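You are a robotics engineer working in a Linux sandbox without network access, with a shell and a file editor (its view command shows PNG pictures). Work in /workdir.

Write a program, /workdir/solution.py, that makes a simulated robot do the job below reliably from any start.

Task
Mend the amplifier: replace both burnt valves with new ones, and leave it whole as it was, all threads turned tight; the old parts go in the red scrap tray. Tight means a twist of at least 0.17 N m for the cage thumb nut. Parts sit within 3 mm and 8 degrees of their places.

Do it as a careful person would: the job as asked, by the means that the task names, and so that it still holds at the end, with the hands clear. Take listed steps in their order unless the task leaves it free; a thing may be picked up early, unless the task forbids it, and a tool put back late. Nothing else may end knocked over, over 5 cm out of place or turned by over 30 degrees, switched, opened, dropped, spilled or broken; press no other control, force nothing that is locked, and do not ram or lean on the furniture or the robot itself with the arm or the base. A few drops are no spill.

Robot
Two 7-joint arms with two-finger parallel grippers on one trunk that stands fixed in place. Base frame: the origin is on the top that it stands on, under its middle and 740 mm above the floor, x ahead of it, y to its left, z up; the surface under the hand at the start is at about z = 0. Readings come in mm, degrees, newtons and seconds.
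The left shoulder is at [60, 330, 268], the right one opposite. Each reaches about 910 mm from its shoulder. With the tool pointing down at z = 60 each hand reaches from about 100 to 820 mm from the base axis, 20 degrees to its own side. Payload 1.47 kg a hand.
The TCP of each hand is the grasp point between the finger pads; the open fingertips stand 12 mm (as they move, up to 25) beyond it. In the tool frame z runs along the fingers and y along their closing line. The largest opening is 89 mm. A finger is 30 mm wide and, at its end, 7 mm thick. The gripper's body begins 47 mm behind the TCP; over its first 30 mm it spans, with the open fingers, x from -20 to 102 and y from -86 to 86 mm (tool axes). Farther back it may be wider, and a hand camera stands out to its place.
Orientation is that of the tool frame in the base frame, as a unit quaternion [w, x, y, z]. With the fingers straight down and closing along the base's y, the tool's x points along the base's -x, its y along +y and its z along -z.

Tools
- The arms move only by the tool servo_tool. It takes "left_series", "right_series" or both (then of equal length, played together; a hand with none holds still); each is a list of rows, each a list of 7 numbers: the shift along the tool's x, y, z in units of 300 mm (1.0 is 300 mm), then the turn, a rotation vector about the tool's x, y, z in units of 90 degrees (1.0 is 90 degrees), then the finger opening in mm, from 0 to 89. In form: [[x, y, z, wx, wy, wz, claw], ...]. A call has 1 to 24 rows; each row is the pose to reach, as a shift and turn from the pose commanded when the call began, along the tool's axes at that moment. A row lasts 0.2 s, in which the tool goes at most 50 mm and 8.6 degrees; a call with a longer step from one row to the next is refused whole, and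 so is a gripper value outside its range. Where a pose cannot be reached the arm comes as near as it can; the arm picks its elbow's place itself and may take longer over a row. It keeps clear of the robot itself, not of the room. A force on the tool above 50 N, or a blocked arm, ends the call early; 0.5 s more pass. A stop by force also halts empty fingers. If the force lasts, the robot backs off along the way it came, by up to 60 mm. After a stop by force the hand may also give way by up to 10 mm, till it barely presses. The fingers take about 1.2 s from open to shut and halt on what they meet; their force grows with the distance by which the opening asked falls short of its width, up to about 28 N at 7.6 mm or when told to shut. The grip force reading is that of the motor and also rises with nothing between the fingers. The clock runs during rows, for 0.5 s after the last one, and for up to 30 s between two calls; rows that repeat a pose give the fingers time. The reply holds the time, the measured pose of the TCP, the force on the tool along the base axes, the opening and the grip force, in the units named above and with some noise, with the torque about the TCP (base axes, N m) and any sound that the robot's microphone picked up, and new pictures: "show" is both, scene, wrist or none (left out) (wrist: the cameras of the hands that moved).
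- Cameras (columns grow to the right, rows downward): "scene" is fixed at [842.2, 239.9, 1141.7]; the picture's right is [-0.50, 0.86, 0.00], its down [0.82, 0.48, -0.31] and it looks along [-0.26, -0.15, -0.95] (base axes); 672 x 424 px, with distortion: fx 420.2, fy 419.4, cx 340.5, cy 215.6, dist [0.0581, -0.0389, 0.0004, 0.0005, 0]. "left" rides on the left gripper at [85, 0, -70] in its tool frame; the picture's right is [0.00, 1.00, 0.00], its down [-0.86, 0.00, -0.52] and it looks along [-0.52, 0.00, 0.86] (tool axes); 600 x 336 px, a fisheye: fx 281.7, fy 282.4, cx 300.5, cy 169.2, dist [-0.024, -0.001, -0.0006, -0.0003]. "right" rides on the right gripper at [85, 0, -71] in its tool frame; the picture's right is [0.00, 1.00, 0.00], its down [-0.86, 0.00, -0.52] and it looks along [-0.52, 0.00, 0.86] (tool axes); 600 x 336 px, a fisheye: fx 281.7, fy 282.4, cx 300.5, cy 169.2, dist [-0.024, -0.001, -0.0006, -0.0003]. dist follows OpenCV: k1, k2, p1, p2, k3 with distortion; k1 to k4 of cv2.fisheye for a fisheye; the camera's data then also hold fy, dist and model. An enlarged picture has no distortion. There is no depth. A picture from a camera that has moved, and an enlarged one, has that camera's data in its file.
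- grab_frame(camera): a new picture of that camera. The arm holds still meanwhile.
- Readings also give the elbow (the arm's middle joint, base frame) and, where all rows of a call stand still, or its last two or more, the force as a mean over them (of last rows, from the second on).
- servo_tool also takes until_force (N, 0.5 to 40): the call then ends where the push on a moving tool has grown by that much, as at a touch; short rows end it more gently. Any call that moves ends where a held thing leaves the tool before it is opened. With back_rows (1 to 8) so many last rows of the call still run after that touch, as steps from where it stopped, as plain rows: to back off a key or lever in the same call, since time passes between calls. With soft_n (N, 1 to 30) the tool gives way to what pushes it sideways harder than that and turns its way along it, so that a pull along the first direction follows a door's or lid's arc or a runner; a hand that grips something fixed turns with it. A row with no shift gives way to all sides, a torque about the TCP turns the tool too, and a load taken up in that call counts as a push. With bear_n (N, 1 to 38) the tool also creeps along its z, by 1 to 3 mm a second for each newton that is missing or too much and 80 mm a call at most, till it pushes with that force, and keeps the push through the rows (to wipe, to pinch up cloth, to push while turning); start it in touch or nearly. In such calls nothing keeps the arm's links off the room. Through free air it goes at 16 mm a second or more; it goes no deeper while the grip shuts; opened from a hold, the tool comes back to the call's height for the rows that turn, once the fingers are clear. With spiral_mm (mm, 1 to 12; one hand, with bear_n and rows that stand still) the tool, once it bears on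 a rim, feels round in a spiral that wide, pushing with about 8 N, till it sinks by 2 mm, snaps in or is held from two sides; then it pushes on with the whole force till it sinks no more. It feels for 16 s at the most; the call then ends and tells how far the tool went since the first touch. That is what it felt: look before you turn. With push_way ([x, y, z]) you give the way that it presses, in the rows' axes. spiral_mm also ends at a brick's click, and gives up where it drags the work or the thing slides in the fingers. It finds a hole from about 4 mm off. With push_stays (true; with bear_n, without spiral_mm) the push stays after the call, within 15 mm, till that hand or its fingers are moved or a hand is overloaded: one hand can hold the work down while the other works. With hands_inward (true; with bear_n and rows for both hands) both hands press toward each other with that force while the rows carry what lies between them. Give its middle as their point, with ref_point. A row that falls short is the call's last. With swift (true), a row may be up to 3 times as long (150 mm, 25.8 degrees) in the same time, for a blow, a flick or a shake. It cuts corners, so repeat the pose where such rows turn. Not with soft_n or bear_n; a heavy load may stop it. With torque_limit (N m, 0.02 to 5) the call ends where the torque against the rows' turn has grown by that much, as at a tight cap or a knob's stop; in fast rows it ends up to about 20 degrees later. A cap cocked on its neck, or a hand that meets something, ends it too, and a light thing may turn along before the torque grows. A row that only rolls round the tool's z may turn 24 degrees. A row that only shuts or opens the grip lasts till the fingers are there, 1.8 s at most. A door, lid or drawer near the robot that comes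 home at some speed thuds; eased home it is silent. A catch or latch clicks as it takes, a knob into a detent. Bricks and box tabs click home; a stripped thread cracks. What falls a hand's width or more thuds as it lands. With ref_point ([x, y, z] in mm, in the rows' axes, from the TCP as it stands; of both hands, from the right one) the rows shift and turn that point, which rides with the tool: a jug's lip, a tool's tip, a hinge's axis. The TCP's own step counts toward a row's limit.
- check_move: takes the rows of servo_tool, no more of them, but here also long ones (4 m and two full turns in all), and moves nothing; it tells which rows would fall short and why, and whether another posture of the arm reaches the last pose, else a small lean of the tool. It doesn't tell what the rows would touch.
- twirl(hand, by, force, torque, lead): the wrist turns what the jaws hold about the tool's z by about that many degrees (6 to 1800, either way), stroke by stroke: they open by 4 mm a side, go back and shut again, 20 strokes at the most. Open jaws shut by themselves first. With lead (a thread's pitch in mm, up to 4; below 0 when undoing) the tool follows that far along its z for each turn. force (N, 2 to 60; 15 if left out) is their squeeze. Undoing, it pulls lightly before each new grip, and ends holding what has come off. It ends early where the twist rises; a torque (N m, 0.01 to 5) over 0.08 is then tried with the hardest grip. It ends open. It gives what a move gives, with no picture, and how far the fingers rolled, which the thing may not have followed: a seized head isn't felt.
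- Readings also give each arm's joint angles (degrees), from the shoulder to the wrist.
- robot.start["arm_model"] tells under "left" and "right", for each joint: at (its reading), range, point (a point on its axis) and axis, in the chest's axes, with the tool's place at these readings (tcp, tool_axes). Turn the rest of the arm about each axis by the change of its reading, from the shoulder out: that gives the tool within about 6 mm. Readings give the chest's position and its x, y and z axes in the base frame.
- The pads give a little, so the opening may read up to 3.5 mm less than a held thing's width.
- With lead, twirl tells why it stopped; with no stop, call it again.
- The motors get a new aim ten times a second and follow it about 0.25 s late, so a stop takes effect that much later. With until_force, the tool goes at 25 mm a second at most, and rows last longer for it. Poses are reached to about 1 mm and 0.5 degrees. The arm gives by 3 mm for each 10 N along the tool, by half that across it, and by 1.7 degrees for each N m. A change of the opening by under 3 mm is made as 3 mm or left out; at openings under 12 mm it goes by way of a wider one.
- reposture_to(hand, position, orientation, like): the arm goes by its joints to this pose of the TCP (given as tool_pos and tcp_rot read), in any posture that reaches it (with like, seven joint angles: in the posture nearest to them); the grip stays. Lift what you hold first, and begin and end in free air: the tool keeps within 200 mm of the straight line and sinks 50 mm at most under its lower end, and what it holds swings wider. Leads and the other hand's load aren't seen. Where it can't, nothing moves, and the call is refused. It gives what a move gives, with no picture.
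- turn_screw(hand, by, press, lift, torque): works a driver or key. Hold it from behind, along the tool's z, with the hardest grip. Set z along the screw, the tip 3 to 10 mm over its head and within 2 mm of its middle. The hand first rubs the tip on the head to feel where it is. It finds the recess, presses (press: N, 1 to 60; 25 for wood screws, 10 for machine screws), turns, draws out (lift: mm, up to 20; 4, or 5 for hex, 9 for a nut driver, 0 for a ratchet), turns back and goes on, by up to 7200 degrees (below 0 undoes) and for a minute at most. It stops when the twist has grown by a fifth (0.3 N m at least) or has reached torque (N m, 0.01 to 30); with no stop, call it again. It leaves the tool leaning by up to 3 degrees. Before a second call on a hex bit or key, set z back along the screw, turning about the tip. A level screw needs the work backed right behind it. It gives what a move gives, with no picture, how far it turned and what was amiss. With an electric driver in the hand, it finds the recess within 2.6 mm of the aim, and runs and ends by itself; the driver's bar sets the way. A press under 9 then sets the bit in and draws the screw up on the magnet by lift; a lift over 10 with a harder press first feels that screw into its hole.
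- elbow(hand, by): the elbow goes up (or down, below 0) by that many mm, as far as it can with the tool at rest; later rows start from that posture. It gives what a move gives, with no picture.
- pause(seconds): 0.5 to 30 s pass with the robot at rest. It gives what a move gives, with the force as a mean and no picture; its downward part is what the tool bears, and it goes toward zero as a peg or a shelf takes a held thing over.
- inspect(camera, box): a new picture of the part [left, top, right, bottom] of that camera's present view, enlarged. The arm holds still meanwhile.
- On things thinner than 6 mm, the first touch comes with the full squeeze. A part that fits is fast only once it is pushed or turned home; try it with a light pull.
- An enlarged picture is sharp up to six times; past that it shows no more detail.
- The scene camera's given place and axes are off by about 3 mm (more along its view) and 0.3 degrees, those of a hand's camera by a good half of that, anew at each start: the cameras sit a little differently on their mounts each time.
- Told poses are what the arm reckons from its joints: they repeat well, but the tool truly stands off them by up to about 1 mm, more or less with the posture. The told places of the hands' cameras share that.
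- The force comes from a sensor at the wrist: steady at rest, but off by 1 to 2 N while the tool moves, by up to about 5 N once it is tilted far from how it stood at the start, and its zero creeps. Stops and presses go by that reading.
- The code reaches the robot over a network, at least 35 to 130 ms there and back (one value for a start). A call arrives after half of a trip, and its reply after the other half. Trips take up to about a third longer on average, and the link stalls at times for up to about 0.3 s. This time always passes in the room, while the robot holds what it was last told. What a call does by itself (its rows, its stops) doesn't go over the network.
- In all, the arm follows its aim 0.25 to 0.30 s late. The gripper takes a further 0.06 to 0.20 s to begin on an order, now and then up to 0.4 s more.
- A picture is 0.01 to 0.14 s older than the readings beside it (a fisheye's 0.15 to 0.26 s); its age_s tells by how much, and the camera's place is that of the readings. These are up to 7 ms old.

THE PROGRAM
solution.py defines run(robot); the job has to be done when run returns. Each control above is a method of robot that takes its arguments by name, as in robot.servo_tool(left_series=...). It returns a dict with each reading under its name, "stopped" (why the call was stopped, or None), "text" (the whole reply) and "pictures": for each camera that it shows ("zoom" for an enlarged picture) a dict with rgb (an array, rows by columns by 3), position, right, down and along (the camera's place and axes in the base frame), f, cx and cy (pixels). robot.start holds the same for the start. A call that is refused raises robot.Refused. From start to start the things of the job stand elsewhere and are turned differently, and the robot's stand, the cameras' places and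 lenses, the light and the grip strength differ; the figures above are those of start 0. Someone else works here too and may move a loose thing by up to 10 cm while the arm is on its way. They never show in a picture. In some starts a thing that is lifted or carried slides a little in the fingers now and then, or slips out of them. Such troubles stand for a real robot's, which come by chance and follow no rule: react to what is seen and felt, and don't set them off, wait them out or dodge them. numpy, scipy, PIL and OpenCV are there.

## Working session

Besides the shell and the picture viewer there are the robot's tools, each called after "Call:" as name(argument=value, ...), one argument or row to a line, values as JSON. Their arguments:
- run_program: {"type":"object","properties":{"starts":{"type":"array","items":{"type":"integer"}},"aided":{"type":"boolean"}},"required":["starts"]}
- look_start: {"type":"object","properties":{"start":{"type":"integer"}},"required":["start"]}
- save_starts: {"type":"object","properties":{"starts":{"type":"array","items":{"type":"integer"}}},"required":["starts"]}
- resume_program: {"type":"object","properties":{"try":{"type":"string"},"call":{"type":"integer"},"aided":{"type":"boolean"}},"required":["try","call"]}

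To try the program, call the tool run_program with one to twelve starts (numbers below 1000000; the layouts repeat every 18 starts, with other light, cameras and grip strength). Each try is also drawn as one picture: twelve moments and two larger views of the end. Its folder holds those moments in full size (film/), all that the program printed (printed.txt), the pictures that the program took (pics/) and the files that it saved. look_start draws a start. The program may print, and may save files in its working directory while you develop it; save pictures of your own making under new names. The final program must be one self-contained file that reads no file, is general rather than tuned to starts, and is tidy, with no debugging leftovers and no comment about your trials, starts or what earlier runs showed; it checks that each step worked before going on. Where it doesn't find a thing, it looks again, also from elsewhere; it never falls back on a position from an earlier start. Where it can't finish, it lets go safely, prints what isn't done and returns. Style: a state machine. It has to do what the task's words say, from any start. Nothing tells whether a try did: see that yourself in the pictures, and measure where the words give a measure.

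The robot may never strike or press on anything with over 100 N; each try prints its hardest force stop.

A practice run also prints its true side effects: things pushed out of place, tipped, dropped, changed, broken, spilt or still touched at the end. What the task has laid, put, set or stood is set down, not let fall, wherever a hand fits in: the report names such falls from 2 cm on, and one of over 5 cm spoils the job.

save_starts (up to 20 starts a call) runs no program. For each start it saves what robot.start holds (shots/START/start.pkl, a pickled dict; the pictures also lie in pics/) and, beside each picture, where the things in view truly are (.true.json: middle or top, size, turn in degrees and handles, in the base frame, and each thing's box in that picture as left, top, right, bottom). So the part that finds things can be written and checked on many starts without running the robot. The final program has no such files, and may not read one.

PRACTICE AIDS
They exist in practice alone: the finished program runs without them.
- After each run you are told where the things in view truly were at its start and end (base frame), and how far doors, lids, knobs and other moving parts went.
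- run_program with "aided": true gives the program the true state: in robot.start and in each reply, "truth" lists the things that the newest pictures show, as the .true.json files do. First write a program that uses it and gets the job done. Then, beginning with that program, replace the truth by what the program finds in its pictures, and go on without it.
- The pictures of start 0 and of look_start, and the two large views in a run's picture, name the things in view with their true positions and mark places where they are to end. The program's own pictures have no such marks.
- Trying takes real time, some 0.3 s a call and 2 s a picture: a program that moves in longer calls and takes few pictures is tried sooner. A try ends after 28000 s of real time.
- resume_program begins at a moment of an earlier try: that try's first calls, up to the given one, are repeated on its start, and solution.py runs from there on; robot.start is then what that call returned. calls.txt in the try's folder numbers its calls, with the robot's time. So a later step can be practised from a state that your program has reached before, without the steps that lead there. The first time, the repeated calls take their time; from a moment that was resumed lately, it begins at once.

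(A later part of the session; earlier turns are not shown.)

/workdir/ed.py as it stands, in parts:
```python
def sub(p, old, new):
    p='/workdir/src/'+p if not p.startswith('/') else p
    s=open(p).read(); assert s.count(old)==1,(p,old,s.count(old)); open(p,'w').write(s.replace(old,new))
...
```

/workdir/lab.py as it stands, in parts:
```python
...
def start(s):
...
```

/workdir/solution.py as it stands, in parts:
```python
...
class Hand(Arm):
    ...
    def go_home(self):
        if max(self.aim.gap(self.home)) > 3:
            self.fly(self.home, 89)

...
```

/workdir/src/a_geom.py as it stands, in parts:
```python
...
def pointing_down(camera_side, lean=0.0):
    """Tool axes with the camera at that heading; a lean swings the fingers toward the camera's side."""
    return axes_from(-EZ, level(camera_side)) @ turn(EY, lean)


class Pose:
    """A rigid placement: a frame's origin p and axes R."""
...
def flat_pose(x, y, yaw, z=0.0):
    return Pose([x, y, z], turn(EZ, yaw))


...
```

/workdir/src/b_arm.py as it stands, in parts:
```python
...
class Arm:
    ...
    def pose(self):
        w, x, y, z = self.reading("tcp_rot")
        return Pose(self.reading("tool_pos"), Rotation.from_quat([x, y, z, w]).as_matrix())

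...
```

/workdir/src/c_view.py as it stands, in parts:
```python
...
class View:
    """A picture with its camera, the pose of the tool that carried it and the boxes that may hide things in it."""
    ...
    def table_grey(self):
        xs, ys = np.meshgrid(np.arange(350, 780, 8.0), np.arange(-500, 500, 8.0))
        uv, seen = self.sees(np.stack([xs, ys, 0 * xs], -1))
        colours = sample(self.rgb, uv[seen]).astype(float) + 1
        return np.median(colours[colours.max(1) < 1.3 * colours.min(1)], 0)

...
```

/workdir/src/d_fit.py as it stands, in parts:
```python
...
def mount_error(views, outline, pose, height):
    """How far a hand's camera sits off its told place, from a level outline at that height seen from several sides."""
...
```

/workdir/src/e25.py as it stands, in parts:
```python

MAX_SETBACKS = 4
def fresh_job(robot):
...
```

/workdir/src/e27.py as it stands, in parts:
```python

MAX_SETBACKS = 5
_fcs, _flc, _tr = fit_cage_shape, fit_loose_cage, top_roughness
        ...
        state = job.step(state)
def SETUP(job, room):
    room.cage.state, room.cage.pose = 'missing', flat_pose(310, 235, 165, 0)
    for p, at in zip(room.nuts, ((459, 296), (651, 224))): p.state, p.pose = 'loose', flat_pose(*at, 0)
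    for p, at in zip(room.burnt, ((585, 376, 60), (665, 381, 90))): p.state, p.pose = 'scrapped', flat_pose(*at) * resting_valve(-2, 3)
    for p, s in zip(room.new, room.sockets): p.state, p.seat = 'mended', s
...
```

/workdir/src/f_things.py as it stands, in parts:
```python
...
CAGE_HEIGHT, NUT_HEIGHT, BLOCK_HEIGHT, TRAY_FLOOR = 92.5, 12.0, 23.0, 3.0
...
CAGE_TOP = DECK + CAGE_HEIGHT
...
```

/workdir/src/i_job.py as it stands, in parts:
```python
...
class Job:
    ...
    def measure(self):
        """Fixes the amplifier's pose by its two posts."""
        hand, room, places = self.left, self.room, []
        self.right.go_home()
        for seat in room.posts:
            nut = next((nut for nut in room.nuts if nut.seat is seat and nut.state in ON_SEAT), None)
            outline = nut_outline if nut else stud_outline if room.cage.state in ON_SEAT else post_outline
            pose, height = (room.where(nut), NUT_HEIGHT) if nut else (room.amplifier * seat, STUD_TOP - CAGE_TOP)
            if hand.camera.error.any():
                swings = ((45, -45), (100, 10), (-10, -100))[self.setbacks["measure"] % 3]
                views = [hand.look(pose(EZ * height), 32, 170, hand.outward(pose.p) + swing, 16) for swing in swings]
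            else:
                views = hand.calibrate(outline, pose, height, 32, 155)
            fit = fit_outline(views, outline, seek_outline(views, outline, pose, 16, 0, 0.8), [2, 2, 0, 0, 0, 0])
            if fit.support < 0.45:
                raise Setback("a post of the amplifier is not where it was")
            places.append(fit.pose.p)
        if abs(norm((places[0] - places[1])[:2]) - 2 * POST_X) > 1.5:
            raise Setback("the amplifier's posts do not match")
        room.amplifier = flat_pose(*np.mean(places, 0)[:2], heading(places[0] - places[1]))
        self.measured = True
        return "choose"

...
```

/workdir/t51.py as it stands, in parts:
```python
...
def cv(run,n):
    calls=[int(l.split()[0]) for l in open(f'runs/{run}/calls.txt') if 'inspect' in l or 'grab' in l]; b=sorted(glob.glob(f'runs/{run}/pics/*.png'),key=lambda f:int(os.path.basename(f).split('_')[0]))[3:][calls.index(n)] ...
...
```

```bash
cd /workdir; for d in runs/03[6-9]_* runs/04*_* runs/054_*; do if [ ! -f $d/trace.txt ]; then echo "$d: $(grep -v 'turned tight' $d/printed.txt | cut -c1-70 | head -6 | tr '\n' '|')"; fi; done
```

```text
runs/036_start160: pick_up: the new valve has slipped out of the right hand|lift_part: the thumb nut has slipped out of the left hand|The amplifier is mended.|
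runs/036_start161: pull_valve: the amplifier is not where it was|The amplifier is mended.|
runs/036_start162: The amplifier is mended.|
runs/036_start163: lift_cage: the cage has slipped out of the left hand|The amplifier is mended.|
runs/036_start164: lift_part: the left fingers shut to 13 mm on the thumb nut|The amplifier is mended.|
runs/036_start165: The amplifier is mended.|
runs/036_start166: The amplifier is mended.|
runs/036_start167: The amplifier is mended.|
runs/036_start168: The amplifier is mended.|
runs/036_start169: The amplifier is mended.|
runs/036_start170: lift_part: the thumb nut has slipped out of the left hand|The amplifier is mended.|
runs/036_start171: The amplifier is mended.|
runs/037_start172: The amplifier is mended.|
runs/037_start173: The amplifier is mended.|
runs/037_start174: park: the cage has slipped out of the left hand|search_table: the cage is not found|lift_part: the left fingers shut to 38 mm on the cage|search_table: the cage is not found|search_table: the cage is not found|search_table: the cage is not found|
runs/037_start175: The amplifier is mended.|
runs/037_start176: The amplifier is mended.|
runs/037_start177: The amplifier is mended.|
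runs/037_start178: The amplifier is mended.|
runs/037_start179: The amplifier is mended.|
runs/037_start180: fit_nut: the thumb nut has slipped out of the left hand|The amplifier is mended.|
runs/037_start181: plug: the new valve does not go into its socket|The amplifier is mended.|
runs/037_start182: park: the thumb nut has slipped out of the left hand|measure: a post of the amplifier is not where it was|search_table: the thumb nut is not found|search_table: the thumb nut is not found|search_table: the thumb nut is not found|search_table: the thumb nut is not found|
runs/037_start183: fit_nut: the thumb nut has slipped out of the left hand|The amplifier is mended.|
runs/038_start184: hand_over: the valve's stripe is not seen|hand_over: the valve's stripe is not seen|hand_over: the valve's stripe is not seen|set_aside: the new valve does not come to rest where it should|fetch_part: the cage lies where no hand can take it|fetch_part: the cage lies where no hand can take it|
runs/038_start185: The amplifier is mended.|
runs/038_start186: The amplifier is mended.|
runs/038_start187: pick_up: the right fingers met something 16 mm short of the new valve|pick_up: the right fingers met something 16 mm short of the new valve|pick_up: the right fingers met something 15 mm short of the new valve|The amplifier is mended.|
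runs/038_start188: The amplifier is mended.|
runs/038_start189: The amplifier is mended.|
runs/038_start190: fit_cage: the cage has slipped out of the left hand|search_table: the left hand finds no way to [420. 380. 360.]|survey: the left hand finds no way to [420. 380. 360.]|survey: the left hand finds no way to [420. 380. 360.]|survey: the left hand finds no way to [420. 380. 360.]|survey: the left hand finds no way to [420. 380. 360.]|
runs/038_start191: The amplifier is mended.|
runs/038_start192: lift_part: the left fingers shut to 12 mm on the thumb nut|The amplifier is mended.|
runs/038_start193: lift_part: the cage has slipped out of the left hand|The amplifier is mended.|
runs/039_start189: start [-0.07, 0.11, -0.02] [0.3, -0.3, 0.3] 16.7 23.2 stopped in row 2|pause [-0.13, 0.15, 0.03] [0.3, -0.1, 0.2] 16.9 23.2 None [152.0, -111|0 [-0.21, 0.17, 0.19] [0.2, 0.2, 0.3] 16.8 23.2 None [152.0, -111.0]|1 [-0.16, 0.19, 0.19] [0.4, -0.1, 0.3] 16.3 23.7 None [152.0, -111.0]|2 [0.05, 0.06, 0.46] [0.5, 0.2, 0.2] 15.8 23.7 None [152.0, -111.0]|3 [0.09, 0.02, 0.26] [0.2, -0.2, 0.0] 15.2 23.7 None [152.0, -112.0]|
runs/040_start189: start T [0.0, 0.05, -0.01] Fz -0.1 j 168.1 op 23.2  [39.0]|run T [-0.01, 0.05, 0.02] Fz 0.1 j 75.3 op 23.2  [-54.0]|0 T [-0.02, 0.07, 0.03] Fz 0.1 j 70.4 op 23.2  [-59.0]|1 T [-0.02, 0.11, 0.02] Fz 0.0 j 65.4 op 23.2  [-64.0]|2 T [-0.04, 0.07, 0.02] Fz -0.1 j 60.3 op 23.2  [-69.0]|3 T [0.01, 0.06, -0.01] Fz -0.6 j 55.7 op 23.2  [-74.0]|
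runs/041_start189: run j 42.1 op 23.2 yaw [-87.0] first -0.03 mean -0.02 sd 0.04 halves -|0 j 39.9 op 23.2 yaw [-90.0] first 0.02 mean -0.01 sd 0.06 halves -0.0|1 j 37.7 op 23.2 yaw [-92.0] first 0.13 mean 0.01 sd 0.07 halves 0.04 |2 j 35.4 op 23.2 yaw [-94.0] first 0.13 mean 0.01 sd 0.07 halves 0.03 |3 j 32.9 op 23.2 yaw [-97.0] first 0.11 mean 0.06 sd 0.09 halves 0.05 |4 j 30.6 op 23.2 yaw [-99.0] first 0.12 mean 0.06 sd 0.10 halves 0.08 |
runs/042_start186: start -0.22 30.4 23.1 27.5 [-61.0] stopped in row 8 (left hand): the t|0 T 0.29 j 28.2 op 23.1 [-61.0]|1 T 0.37 j 25.5 op 23.1 |2 T 0.38 j 22.5 op 23.1 [-66.0]|3 T 0.47 j 19.5 op 23.8 |4 T 0.42 j 16.5 op 24.1 [-67.0]|
runs/043_start190: {'left_tool_pos': [434.0, -224.3, 284.7], 'left_tcp_rot': [0.001, 0.78|[{'name': 'valve cage', 'centre': [331.0, -220.0, 26.0], 'size': [168.|
runs/044_start190: stopped in row 6 (left hand): the force on the tool changed by as much|touch [ 331.3 -220.3   71.1] F [ 0.6 -0.3  0.3] ([331.0, -220.0, 26.0]|None|dragged [ 370.  -270.8   70.8] F [-1.   1.5  5.3] ([372.0, -265.0, 26.|lifted [ 370.6 -270.2   79.1] F [ 0.4 -0.3 -0.4] ([372.0, -265.0, 26.0|axes [[ 0.86  0.48 -0.15]|
runs/045_start190: touch [ 331.8 -220.7   70.5] F [-0.8  2.5  7.7] ([332.0, -220.0, 26.0]|lifted [ 369.4 -269.4   78.6] F [ 0.3 -0.3 -0.5] ([370.0, -263.0, 26.0|touch [ 414.7 -236.6   71.1] F [ 0.4 -0.5  0.4] ([370.0, -263.0, 26.0]|press [ 414.6 -236.6   70.9] F [-0.1  0.8  3.7] ([370.0, -263.0, 26.0]|None|15 [ 425.4 -230.6   71.1] F [-1.5 -0.6  3.8] ([378.0, -261.0, 26.0], 1|
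runs/046_start190: touch [ 332.  -221.4   68.9] F [-2.2  4.2 14.3] ([332.0, -221.0, 26.0]|lifted [ 369.  -268.8   74. ] F [ 0.3 -0.4 -0.4] ([372.0, -268.0, 26.0|press [ 418.8 -245.9   70.7] F [-0.7  0.8  7.5] ([372.0, -268.0, 26.0]|12 [ 427.6 -242.5   71. ] F [-1.7 -1.2  4.8] ([380.0, -265.0, 26.0], 1|24 [ 437.5 -237.1   71. ] F [-0.8 -0.9  3.7] ([389.0, -260.0, 26.0], 1|36 [ 446.4 -234.2   70.5] F [-2.6 -0.6  8.3] ([397.0, -257.0, 26.0], 1|
runs/047_start190: lifted [ 333.2 -225.3   97.2] F [ 0.4 -0.4 -0.5] ([335.0, -225.0, 26.0|press 7 [ 360.8 -179.2   71.4] F [-2.3  5.2 17.2] ([336.0, -226.0, 26.|arc lap 10.3 [ 378.4 -144.3   59.8] F [ 0.5 -0.1 -0.1] ([347.0, -207.0|stopped in row 12 (left hand): the held thing left the tool;|up [ 396.8 -108.3  163. ] F [ 0.2 -0.3 -0.4] ([347.0, -207.0, 26.0], 1|press 4 [ 374.8 -159.7   72.1] F [-3.9  4.6 21.4] ([349.0, -211.0, 26.|
runs/048_start190: pressed [ 333.2 -224.2   70.5] F [-0.7  2.4  7.5] ([334.0, -223.0, 26.|stopped in row 1 (left hand): the held thing left the tool; the comman|dragged [ 335.1 -227.    70.8] F [-0.4  0.3  1.4] ([334.0, -223.0, 26.|lifted [ 335.4 -227.2   95.8] F [ 0.3 -0.3 -0.4] ([334.0, -223.0, 26.0|
runs/049_start190: pressed [ 332.2 -221.3   64.2] F [-2.3  4.3 14.9] ([332.0, -221.0, 26.|None|dragged [ 371.5 -271.1   64. ] F [-0.6  2.1 11.3] ([372.0, -270.0, 26.|lifted [ 370.3 -270.2   80. ] F [ 0.4 -0.4 -0.3] ([372.0, -270.0, 26.0|press 7 [ 423.  -251.3   64.2] F [-2.5  4.7 15.5] ([372.0, -271.0, 26.|arc lap 12.6 [ 473.5 -228.5   29.1] F [ 0.   0.4 -0.3] ([375.0, -269.0|
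runs/054_start194: The amplifier is mended.|
runs/054_start195: undo_nut: the thumb nut has slipped out of the left hand|The amplifier is mended.|
runs/054_start196: The amplifier is mended.|
runs/054_start197: The amplifier is mended.|
runs/054_start198: The amplifier is mended.|
runs/054_start199: The amplifier is mended.|
runs/054_start200: undo_nut: the thumb nut has slipped out of the left hand|park: the thumb nut has slipped out of the left hand|search_table: the thumb nut is not found|search_table: the thumb nut is not found|search_table: the thumb nut is not found|search_table: the thumb nut is not found|
runs/054_start201: The amplifier is mended.|
runs/054_start202: The amplifier is mended.|
runs/054_start203: The amplifier is mended.|
```

```bash
cd /workdir && cat t51.py; head -30 runs/038_start184/calls.txt | cut -c1-160; cat ed.py mk.sh; cat src/dev.py | head -150
```

```text
from lab import *
from PIL import Image
def cv(run,n):
    calls=[int(l.split()[0]) for l in open(f'runs/{run}/calls.txt') if 'inspect' in l or 'grab' in l]; b=sorted(glob.glob(f'runs/{run}/pics/*.png'),key=lambda f:int(os.path.basename(f).split('_')[0]))[3:][calls.index(n)][:-4]; j=json.load(open(b+'.json')); j['rgb']=np.asarray(Image.open(b+'.png').convert('RGB')); return View(j)
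if __name__=='__main__':
  A=flat_pose(651.2,166,92)
  ims=[]
  for n in (94,123,144):
    v=cv('036_start161',n)
    f=fit_outline([v],amplifier_outline(False),A,[2,2,0,0,0,1],[],fine=0.8)
    print(n,v.pose.p,round(f.support,2),f.pose.p.round(1),round(f.pose.yaw,1))
    ims.append(draw(v,amplifier_outline(False),f.pose))
  ims=[cv2.resize(i,(440,440)) for i in ims]
  ims+=[cv2.resize(cv('036_start164',n).rgb[:,:,::-1],(440,440)) for n in (283,312,314)]
  grid('v/a2.png',ims,3)
def greys(run):
    out={}
    for c in ('left','right','scene'):
        j=json.load(open(f'runs/{run}/pics/000_{c}.json')); j['rgb']=np.asarray(Image.open(f'runs/{run}/pics/000_{c}.png').convert('RGB')); out[c]=View(j).table_grey()
    return out
def aim_at(V,z):
    return np.mean([v.pose.p+v.pose.R[:,2]*(z-v.pose.p[2])/v.pose.R[2,2] for v in V],0)
def meet(V):
    M=[np.eye(3)-np.outer(v.pose.R[:,2],v.pose.R[:,2]) for v in V]
    return np.linalg.solve(sum(M),sum(m@v.pose.p for m,v in zip(M,V)))
def meet(V,d=230):
    return np.mean([v.pose.p+d*(math.sin(math.radians(16))*unit(v.pose.R[:,2]*(1,1,0))-math.cos(math.radians(16))*EZ) for v in V],0)
def view2(run,n):
    v=view(run,n); d=rec(run,n); e=d.get('error',{}).get(d['camera'])
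    return v if e is None or v.tool is None else v.placed(v.pose.moved(v.tool.R@e))
1 3.1 s servo_tool
2 6.2 s servo_tool
3 8.2 s servo_tool
4 8.3 s inspect
5 10.4 s servo_tool
6 12.6 s servo_tool
7 12.7 s inspect
8 15.4 s servo_tool
9 15.5 s inspect
10 15.6 s grab_frame
11 21.0 s servo_tool
12 21.1 s inspect
13 24.0 s servo_tool
14 24.1 s inspect
15 25.5 s servo_tool
16 25.6 s inspect
17 29.5 s servo_tool
18 29.6 s inspect
19 31.6 s servo_tool
20 31.7 s inspect
21 34.1 s servo_tool
22 34.2 s inspect
23 36.5 s servo_tool
24 37.3 s servo_tool
25 39.9 s servo_tool
26 41.4 s servo_tool
27 45.2 s servo_tool
28 49.4 s servo_tool
29 53.9 s servo_tool
30 57.9 s servo_tool
def sub(p, old, new):
    p='/workdir/src/'+p if not p.startswith('/') else p
    s=open(p).read(); assert s.count(old)==1,(p,old,s.count(old)); open(p,'w').write(s.replace(old,new))
def between(p, a, b, new):
    p='/workdir/src/'+p if not p.startswith('/') else p
    s=open(p).read(); assert s.count(a)==1,(p,a,s.count(a)); i=s.index(a); j=s.index(b,i); open(p,'w').write(s[:i]+new+s[j:])
#!/bin/bash
# mk.sh name... : solution.py = library + named parts
cd /workdir/src; cat [a-z]_*.py $(for n in "$@"; do echo $n.py; done) > ../solution.py; python3 -m py_compile ../solution.py


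# ---- development only
import time, pickle, os, json, sys, glob, io, traceback
_call = Link.call
def note(*a):
    with open('trace.txt', 'a') as f: print(*a, file=f)
def _traced(self, control, **k):
    t = time.time()
    r = _call(self, control, **k)
    self.n = getattr(self, 'n', 0) + 1
    hs = [h for h in HANDS if h + '_series' in k or k.get('hand') == h]
    s = f"#{self.n} t={self.latest['time_s']:.1f} ({time.time()-t:.0f}r) {control[:5]}"
    for h in hs:
        L = self.latest
        s += f" {h[0]}[{len(k.get(h+'_series',[]))}] {L[h+'_tool_pos']} F{L[h+'_wrist_force']} T{L[h+'_wrist_torque']} op {L[h+'_opening']}/{L[h+'_grip_force']} j{[round(L[h+'_joint angles'][i]) for i in (0,1,2,6)]}".replace(', ', ',')
    s += ''.join(f' {a}={b}' for a, b in k.items() if a in ('until_force', 'bear_n', 'spiral_mm', 'torque_limit'))
    ex = [l[:260] for l in r['text'].split('\n') if l and not l.startswith(('left_', 'right_', 'chest', 'time_s', 'left joints', 'right joints', 'truth'))]
    if control in ('inspect', 'grab_frame'):
        key = 'zoom' if control == 'inspect' else k['camera']
        s += ' ' + k['camera']; ex = []
        pickle.dump({'pic': r['pictures'][key], 'camera': k['camera'], 'error': {h: a.camera.error for h, a in JOB[0].scene.arms.items()},
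                     'state': {a: b for a, b in self.latest.items() if a not in ('pictures', 'arm_model')}}, open(f'p{self.n:03d}.pkl', 'wb'))
    note(s, *[e.replace('the force on the tool changed by as much as was asked; the commanded pose now lies on the row\'s line, as far along as the tool got', 'FORCE') for e in ex])
    return r
Link.call = _traced
JOB = []
def P(p): return f"{p.p.round(1).tolist()} yaw {p.yaw:.1f} z{p.R[:,2].round(3).tolist()}".replace(', ', ',')
_fit = fit_outline
def fit_outline(views, outline, pose, slack, *a, **k):
    f = _fit(views, outline, pose, slack, *a, **k)
    who = sys._getframe(1).f_code.co_name
    if who not in ('fit_loose_valve', '<genexpr>'):
        note(f"     fit {who} {outline.__name__} sup {f.support:.2f} seen {f.seen:.2f} moved {(f.pose.p-pose.p).round(1).tolist()} {pose.gap(f.pose)[1]:.1f}deg -> {P(f.pose)}")
    return f
def _logged(name, show):
    inner = globals()[name]
    def outer(*a, **k):
        r = inner(*a, **k); note('     ', name, show(r)); return r
    globals()[name] = outer
_logged('mount_error', lambda r: None if r is None else r.round(2))
_logged('stripe_turned', lambda r: f"{P(r[0])} clarity {r[1]:.2f}")
_logged('fit_loose_valve', lambda r: '0.00 None' if r is None else f"1.00 {P(r)}")
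_logged('looks_burnt', str)
_likely = Room.likely_places
def _likely2(self, *a):
    r = _likely(self, *a); note('      likely', a[0], [p.p.round().astype(int).tolist() for p in r[:8]]); return r
Room.likely_places = _likely2
class _Pick(pickle.Pickler):
    def persistent_id(self, o): return 'robot' if o is JOB[0].link.robot else None
    def reducer_override(self, o):
        if isinstance(o, type) and o.__name__ in ('Job', 'Link', 'Room', 'Hand', 'Part', 'Pose', 'Camera', 'View', 'Kinematics'):
            return eval, (f"__import__('builtins').LIB['{o.__name__}']",)
        return NotImplemented
def load_job(path, robot):
    import builtins; builtins.LIB = globals()
    class U(pickle.Unpickler):
        def persistent_load(self, i): return robot
    return U(open(path, 'rb')).load()
_step = Job.step
def _stepped(self, state):
    JOB[:] = [self]
    if state not in ('choose', 'use_load'):
        n = getattr(self.link, 'n', 0)
        for v in [self.scene.lens, self.left.camera.lens, self.right.camera.lens]: v.blurred = {}
        type(self.link.robot).__name__ == 'R' or _Pick(open(f'ck_{n:03d}_{state}.pkl', 'wb')).dump((self, state))
        note(f'== {state} (call {n}) real {time.time()-T0:.0f}s', [p.state for p in self.room.parts])
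        tr = [(t['name'][:9], t.get('centre'), t['yaw'], t.get('tilt')) for t in self.link.latest.get('truth', []) if t['name'] in ('new valve', 'cage thumb nut', 'valve cage', 'burnt valve', 'valve block')]
        if tr: note('     truth', str(tr).replace('.0', '').replace(', ', ','))
    if state in STOP_AT and getattr(self.link, 'n', 0) > N0[0]: print('stopping at', state); return None
    k = sum(self.setbacks.values())
    nxt = _step(self, state)
    if sum(self.setbacks.values()) > k:
        note('!! SETBACK', state)
        if sum(self.setbacks.values()) - N0[1] >= MAX_SETBACKS: return None
    return nxt
Job.step = _stepped
T0 = time.time(); STOP_AT = (); RESUME = None; MAX_SETBACKS = 1; N0 = [0, 0]
_run = run
def run(robot):
    if not RESUME:
        pickle.dump(dict(robot.start), open('start.pkl', 'wb'))
        job, state = Job(robot), 'survey'
        while state:
            state = job.step(state); state = globals().get('HOOK', lambda j, s: s)(job, state)
        return
    job, state = load_job(glob.glob('/workdir/runs/' + RESUME + '*')[0], robot)
    job.link.snaps = 0; job.link.latest.update(robot.start); N0[:] = job.link.n, sum(job.setbacks.values()); JOB[:] = [job]
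    state = globals().get('FIX', lambda j, s: s)(job, state)
    while state:
        state = job.step(state); state = globals().get('HOOK', lambda j, s: s)(job, state)
```

```bash
cd /workdir && export OMP_NUM_THREADS=1 && sed -n 100,150p src/c_view.py && cat lab.py | head -40 && ls runs/038_start184/pics | head -12
```

```text
        if key not in self.blurred:
            self.blurred[key] = cv2.GaussianBlur(np.log(self.rgb.astype(np.float32) + 20), (0, 0), key)
        return self.blurred[key]


class Camera:
    """The scene camera, or one that rides on an arm; error is how far it sits off its told place, in tool axes."""

    def __init__(self, link, name, arms):
        self.link, self.name, self.arms, self.arm = link, name, arms, arms.get(name)
        self.error, self.grey = np.zeros(3), None
        self.lens = self.view_of(link.latest["pictures"][name])
        self.grey = self.lens.grey = self.lens.table_grey()
        self.mount = self.arm.pose.inverse() * self.lens.pose if self.arm else None

    def view_of(self, picture):
        screens = [box for arm in self.arms.values() for box in arm.shape(with_camera=arm is not self.arm)]
        view = View(picture, self.arm.pose if self.arm else None, screens, self.grey)
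        return view.placed(view.pose.moved(view.tool.R @ self.error)) if self.arm else view

    def whole(self):
        return self.view_of(self.link.call("grab_frame", camera=self.name)["pictures"][self.name])

    def close_up(self, point, radius):
        """An enlarged picture of a ball round the point."""
        lens = self.lens.placed(self.arm.pose * self.mount) if self.arm else self.lens
        half = min(max(16.0, radius * lens.scale(point)), lens.size[0] / 2)
        middle = np.clip(lens.project(point), 16, lens.size - 16)
        box = np.r_[np.maximum(middle - half, 0), np.minimum(middle + half, lens.size)]
        return self.view_of(self.link.call("inspect", camera=self.name, box=[int(v) for v in box])["pictures"]["zoom"])

    def vantage(self, point, axes, distance, slant=18.0):
        """The tool's pose with these axes that shows the point from that far, clear of the fingers."""
        ray = vec(-math.sin(math.radians(slant)), 0, math.cos(math.radians(slant)))
        return Pose(point - axes @ (self.mount.p + distance * ray), axes)


import glob,pickle,sys,json,time,os
def use(*names):
    g=globals()
    for n in names: exec(compile(open(f'/workdir/src/{n}.py').read(),n,'exec'),g)
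use(*[os.path.basename(f)[:-3] for f in sorted(glob.glob('/workdir/src/[a-z]_*.py'))])
MODEL=pickle.load(open('/workdir/shots/0/start.pkl','rb'))['arm_model']
def rundir(run): return sorted(glob.glob(f'/workdir/runs/{run}*'))[0]
def rec(run,n): return pickle.load(open(rundir(run)+f'/p{n:03d}.pkl','rb'))
def pics(run): return sorted(int(os.path.basename(f)[1:-4]) for f in glob.glob(rundir(run)+'/p[0-9]*.pkl'))
class Fake:
    def __init__(s,state): s.start=dict(state); s.start.setdefault('arm_model',MODEL)
def arms_of(state):
    link=Link(Fake(state)); return {h:Arm(link,h) for h in HANDS}
def mkview(pic,cam,state):
    arms=arms_of(state); own=arms.get(cam)
    v=View(pic,own.pose if own else None,[b for a in arms.values() for b in a.shape(with_camera=a is not own)]); v.cam=cam
    return v
GREY={}
def view(run,n):
    d=rec(run,n); v=mkview(d['pic'],d['camera'],d['state'])
    if run not in GREY:
        try: GREY[run]={c:w.grey for c,w in start(run)[1].items()}
        except Exception: GREY[run]={c:np.full(3,130.) for c in ('scene','left','right')}
    v.grey=GREY[run][d['camera']]; return v
def truth(run,n): return rec(run,n)['state'].get('truth',[])
def ortho(v,A,z,xr,yr,res=0.25,tick=10):
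    xs=np.arange(xr[0],xr[1],res); ys=np.arange(yr[1],yr[0],-res)
    X,Y=np.meshgrid(xs,ys); P=A(np.stack([X,Y,np.full_like(X,z)],-1))
    im=sample(v.rgb,v.project(P))[:,:,::-1].copy()
    for x in range(int(math.ceil(xr[0]/tick))*tick,int(xr[1]),tick):
        u=int((x-xr[0])/res); cv2.line(im,(u,0),(u,6),(0,255,0),1)
        if x%(2*tick)==0: cv2.putText(im,str(x),(u-10,18),0,.35,(0,255,0),1)
    for y in range(int(math.ceil(yr[0]/tick))*tick,int(yr[1]),tick):
        u=int((yr[1]-y)/res); cv2.line(im,(0,u),(6,u),(0,255,0),1)
        if y%(2*tick)==0: cv2.putText(im,str(y),(8,u+4),0,.35,(0,255,0),1)
    return im
def grid(out,ims,cols,scale=1):
    rows=[]
    if scale!=1: ims=[cv2.resize(i,None,fx=scale,fy=scale,interpolation=cv2.INTER_AREA if scale<1 else cv2.INTER_CUBIC) for i in ims]
    for k in range(0,len(ims),cols):
000_left.json
000_left.png
000_right.json
000_right.png
000_scene.json
000_scene.png
005_zoom.json
005_zoom.png
009_zoom.json
009_zoom.png
011_zoom.json
011_zoom.png
```

```bash
cd /workdir && export OMP_NUM_THREADS=1 && cat > t61.py <<'EOF'
from t51 import *
import t51
run='038_start184'
st=pickle.load(open('shots/0/start.pkl','rb'))
j=json.load(open(f'runs/{run}/pics/000_left.json')); j['rgb']=np.asarray(Image.open(f'runs/{run}/pics/000_left.png').convert('RGB'))
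v0=View(j); tool0=pointing_down(180) if False else np.diag([-1.,1,-1])
mountR=tool0.T@v0.pose.R
V=[cv(run,n) for n in (12,14,16)]
for v in V:
    v.tool=Pose(v.pose.p,v.pose.R@mountR.T); v.grey=v0.table_grey()
for guess in ((499.5,104.5),(498,102)):
    print(mount_error(V,nut_outline,flat_pose(*guess,84.6,CAGE_TOP),NUT_HEIGHT))
EOF
python3 t61.py; grep -n "fit \|SETBACK\|==" runs/057_start184/trace.txt | grep -v furnish | tail -50 | cut -c1-170
```

```text
[1.31569912 0.98612677 0.43410637]
[1.33077475 0.98462857 0.41092562]
139:== measure (call 52) real 1638s ['loose', 'loose', 'loose', 'scrapped', 'scrapped', 'mended', 'mended']
145:     fit measure post_outline sup 0.51 seen 1.00 moved [0.7, -0.4, 0.0] 0.0deg -> [499.9,105.3,142.5] yaw 84.6 z[0.0,-0.0,1.0]
150:     fit measure post_outline sup 0.65 seen 1.00 moved [0.4, -0.9, 0.0] 0.0deg -> [486.8,-29.8,142.5] yaw 84.6 z[-0.0,-0.0,1.0]
151:== fetch_part (call 60) real 1661s ['loose', 'loose', 'loose', 'scrapped', 'scrapped', 'mended', 'mended']
153:== rescue_cage (call 60) real 1661s ['loose', 'loose', 'loose', 'scrapped', 'scrapped', 'mended', 'mended']
161:!! SETBACK rescue_cage
162:== recover (call 66) real 1683s ['loose', 'loose', 'loose', 'scrapped', 'scrapped', 'mended', 'mended']
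166:== survey (call 68) real 1687s ['loose', 'loose', 'missing', 'scrapped', 'scrapped', 'mended', 'mended']
214:== search_seats (call 78) real 1715s ['loose', 'loose', 'missing', 'scrapped', 'scrapped', 'mended', 'mended']
216:== search_near (call 78) real 1715s ['loose', 'loose', 'missing', 'scrapped', 'scrapped', 'mended', 'mended']
244:     fit fit_loose_cage cage_edges sup 0.41 seen 0.89 moved [-1.6, -1.4, -0.0] 1.4deg -> [237.1,184.5,0.0] yaw 167.7 z[0.0,0.0,1.0]
248:== measure (call 101) real 1790s ['loose', 'loose', 'loose', 'scrapped', 'scrapped', 'mended', 'mended']
254:     fit measure post_outline sup 0.65 seen 1.00 moved [-0.1, 1.7, -0.0] 0.0deg -> [499.0,107.1,142.5] yaw 84.5 z[0.0,-0.0,1.0]
259:     fit measure post_outline sup 0.67 seen 1.00 moved [0.4, -0.5, -0.0] 0.0deg -> [487.2,-29.7,142.5] yaw 84.5 z[0.0,0.0,1.0]
260:== fetch_part (call 109) real 1810s ['loose', 'loose', 'loose', 'scrapped', 'scrapped', 'mended', 'mended']
262:== rescue_cage (call 109) real 1811s ['loose', 'loose', 'loose', 'scrapped', 'scrapped', 'mended', 'mended']
282:== plan_drag (call 127) real 1896s ['loose', 'loose', 'loose', 'scrapped', 'scrapped', 'mended', 'mended']
284:== drag_cage (call 127) real 1896s ['loose', 'loose', 'loose', 'scrapped', 'scrapped', 'mended', 'mended']
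292:== find_again (call 133) real 1925s ['loose', 'loose', 'loose', 'scrapped', 'scrapped', 'mended', 'mended']
313:     fit fit_loose_cage cage_edges sup 0.36 seen 1.00 moved [0.8, -4.3, -0.0] 0.8deg -> [250.0,212.1,0.0] yaw -179.4 z[-0.0,-0.0,1.0]
315:== search_seats (call 150) real 1975s ['loose', 'loose', 'missing', 'scrapped', 'scrapped', 'mended', 'mended']
317:== search_near (call 150) real 1975s ['loose', 'loose', 'missing', 'scrapped', 'scrapped', 'mended', 'mended']
344:     fit fit_loose_cage cage_edges sup 0.48 seen 1.00 moved [2.4, 0.1, -0.6] 2.2deg -> [254.5,220.6,7.1] yaw -179.5 z[-0.001,-0.042,0.999]
348:== fetch_part (call 172) real 2043s ['loose', 'loose', 'loose', 'scrapped', 'scrapped', 'mended', 'mended']
350:== lift_part (call 172) real 2043s ['loose', 'loose', 'loose', 'scrapped', 'scrapped', 'mended', 'mended']
355:     fit sight cage_outline sup 0.51 seen 1.00 moved [0.6, 0.5, 0.0] 0.1deg -> [255.1,221.1,7.1] yaw -179.6 z[-0.001,-0.042,0.999]
360:== fit_cage (call 179) real 2062s ['loose', 'loose', 'held', 'scrapped', 'scrapped', 'mended', 'mended']
364:     fit see_load cage_outline sup 0.48 seen 0.93 moved [-0.9, -0.4, -4.8] 0.0deg -> [492.1,38.3,167.0] yaw 85.1 z[0.004,0.002,1.0]
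365:     fit see_load cage_outline sup 0.70 seen 0.89 moved [0.4, 5.6, -5.8] 1.0deg -> [493.4,44.4,165.9] yaw 85.1 z[0.003,-0.017,1.0]
372:== check_seat (call 187) real 2104s ['loose', 'loose', 'mended', 'scrapped', 'scrapped', 'mended', 'mended']
375:     fit sight cage_outline sup 0.59 seen 1.00 moved [1.4, 0.4, 4.5] 0.0deg -> [494.5,39.1,54.5] yaw 85.1 z[-0.0,0.0,1.0]
380:     fit see_seated cage_outline sup 0.49 seen 1.00 moved [-0.9, 0.2, 2.9] 0.0deg -> [492.2,39.0,57.9] yaw 85.1 z[0.0,-0.0,1.0]
381:!! SETBACK check_seat
382:== recover (call 192) real 2115s ['loose', 'loose', 'fitted', 'scrapped', 'scrapped', 'mended', 'mended']
386:== survey (call 194) real 2119s ['loose', 'loose', 'fitted', 'scrapped', 'scrapped', 'mended', 'mended']
434:== measure (call 204) real 2148s ['loose', 'loose', 'fitted', 'scrapped', 'scrapped', 'mended', 'mended']
440:     fit measure stud_outline sup 0.50 seen 1.00 moved [-0.5, -0.4, -0.0] 0.0deg -> [499.3,103.7,142.5] yaw 85.1 z[0.0,0.0,1.0]
445:     fit measure stud_outline sup 0.56 seen 1.00 moved [-0.2, 0.6, -0.0] 0.0deg -> [486.3,-30.8,142.5] yaw 85.1 z[0.0,-0.0,1.0]
446:== lift_cage (call 212) real 2172s ['loose', 'loose', 'fitted', 'scrapped', 'scrapped', 'mended', 'mended']
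451:     fit sight cage_outline sup 0.60 seen 1.00 moved [1.6, -1.7, -0.0] 0.1deg -> [494.4,34.8,57.9] yaw 84.6 z[0.0,-0.0,1.0]
457:!! SETBACK lift_cage
458:== recover (call 220) real 2197s ['loose', 'loose', 'missing', 'scrapped', 'scrapped', 'mended', 'mended']
462:== survey (call 222) real 2200s ['loose', 'loose', 'missing', 'scrapped', 'scrapped', 'mended', 'mended']
509:== search_seats (call 231) real 2225s ['loose', 'loose', 'missing', 'scrapped', 'scrapped', 'mended', 'mended']
515:     fit see_seated cage_outline sup 0.37 seen 1.00 moved [2.8, -0.2, 4.7] 0.0deg -> [495.6,36.2,59.7] yaw 84.5 z[0.0,-0.0,1.0]
516:== search_near (call 235) real 2241s ['loose', 'loose', 'missing', 'scrapped', 'scrapped', 'mended', 'mended']
537:     fit fit_loose_cage cage_edges sup 0.55 seen 0.98 moved [-2.1, 2.6, 1.7] 2.0deg -> [498.1,50.5,63.3] yaw 83.2 z[-0.042,-0.086,0.995]
541:== measure (call 251) real 2281s ['loose', 'loose', 'loose', 'scrapped', 'scrapped', 'mended', 'mended']
547:     fit measure post_outline sup 0.23 seen 1.00 moved [-0.6, 0.1, -0.0] 0.0deg -> [494.8,108.2,142.5] yaw 84.5 z[-0.0,-0.0,1.0]
548:!! SETBACK measure
```

```bash
cd /workdir && python3 - <<'EOF'
from ed import *
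sub('i_job.py','''        """Fixes the amplifier's pose by its two posts."""
        hand, room, places = self.left, self.room, []
        self.right.go_home()
''','''        """Fixes the amplifier's pose by its two posts. Until the work begins, it also calibrates the camera anew."""
        hand, room, places = self.left, self.room, []
        if not self.visits["undo_nut"]:
            hand.camera.error = np.zeros(3)
        self.right.go_home()
''')
s=open('src/e27.py').read()
s=s.replace("def SETUP(job, room):\n","def SETUP(job, room):\n    job.left.camera.error = np.array([1.32, 0.99, 0.42]); job.visits['undo_nut'] = 2\n").replace('MAX_SETBACKS = 5','MAX_SETBACKS = 4')
open('src/e28.py','w').write(s)
EOF
./mk.sh dev e28
```

```text
(no output)
```

Call:
resume_program(
  try="038_start184",
  call=372,
  aided=true,
)

```text
start 184: the program ran to its end; ended at 828 s after 89 calls; force stops 0; side effects: head nut0 is still touched; picture: runs/058_start184/film.png
truly, at the start (base frame, mm): amplifier chassis middle [502.0, 38.0, 77.0], turned 85.0 degrees; valve cage middle [495.0, 39.0, 96.0], turned 85.0 degrees; new valve middle [685.0, -267.0, 15.0], turned 175.0 degrees; new valve middle [624.0, -250.0, 54.0], turned 87.0 degrees; cage thumb nut middle [489.0, -29.0, 149.0], turned 85.0 degrees; cage thumb nut middle [502.0, 107.0, 149.0], turned 85.0 degrees; burnt valve middle [493.0, 13.0, 84.0], turned 85.0 degrees; burnt valve middle [498.0, 65.0, 84.0], turned 85.0 degrees; red scrap tray top [609.0, 380.0, 3.0], turned 96.0 degrees; amplifier leaflet middle [281.0, -77.0, 133.0], turned 92.0 degrees; blue jack plug middle [324.0, 396.0, 16.0], turned 178.0 degrees; orange jack plug middle [364.0, 396.0, 16.0], turned 0.0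 degrees; blue jack plug middle [290.0, 396.0, 16.0], turned 1.0 degrees; orange jack plug middle [398.0, 396.0, 16.0], turned 1.0 degrees; pink jack plug middle [250.0, 396.0, 16.0], turned 178.0 degrees; pink jack plug middle [216.0, 396.0, 16.0], turned 1.0 degrees
truly, at the end (base frame, mm): amplifier chassis middle [502.0, 38.0, 77.0], turned 85.0 degrees; valve cage middle [495.0, 39.0, 96.0], turned 84.0 degrees; new valve middle [493.0, 13.0, 84.0], turned 85.0 degrees; new valve middle [498.0, 65.0, 84.0], turned 85.0 degrees; cage thumb nut middle [460.0, 296.0, 46.0], turned 158.0 degrees; cage thumb nut middle [651.0, 224.0, 6.0], turned 143.0 degrees; burnt valve middle [665.0, 381.0, 19.0], turned 150.0 degrees; burnt valve middle [585.0, 376.0, 19.0], turned 122.0 degrees; red scrap tray top [609.0, 380.0, 3.0], turned 96.0 degrees; orange jack plug middle [398.0, 396.0, 16.0], turned 1.0 degrees; orange jack plug middle [364.0, 396.0, 16.0], turned 0.0 degrees; blue jack plug middle [324.0, 396.0, 16.0], turned 178.0 degrees; red scrap tray middle [609.0, 380.0, 15.0], turned 96.0 degrees; blue jack plug middle [290.0, 396.0, 16.0], turned 1.0 degrees; orange patch cord middle [381.0, 514.0, 12.0]; pink jack plug middle [250.0, 396.0, 16.0], turned 178.0 degrees
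stopping at fit_nut
```

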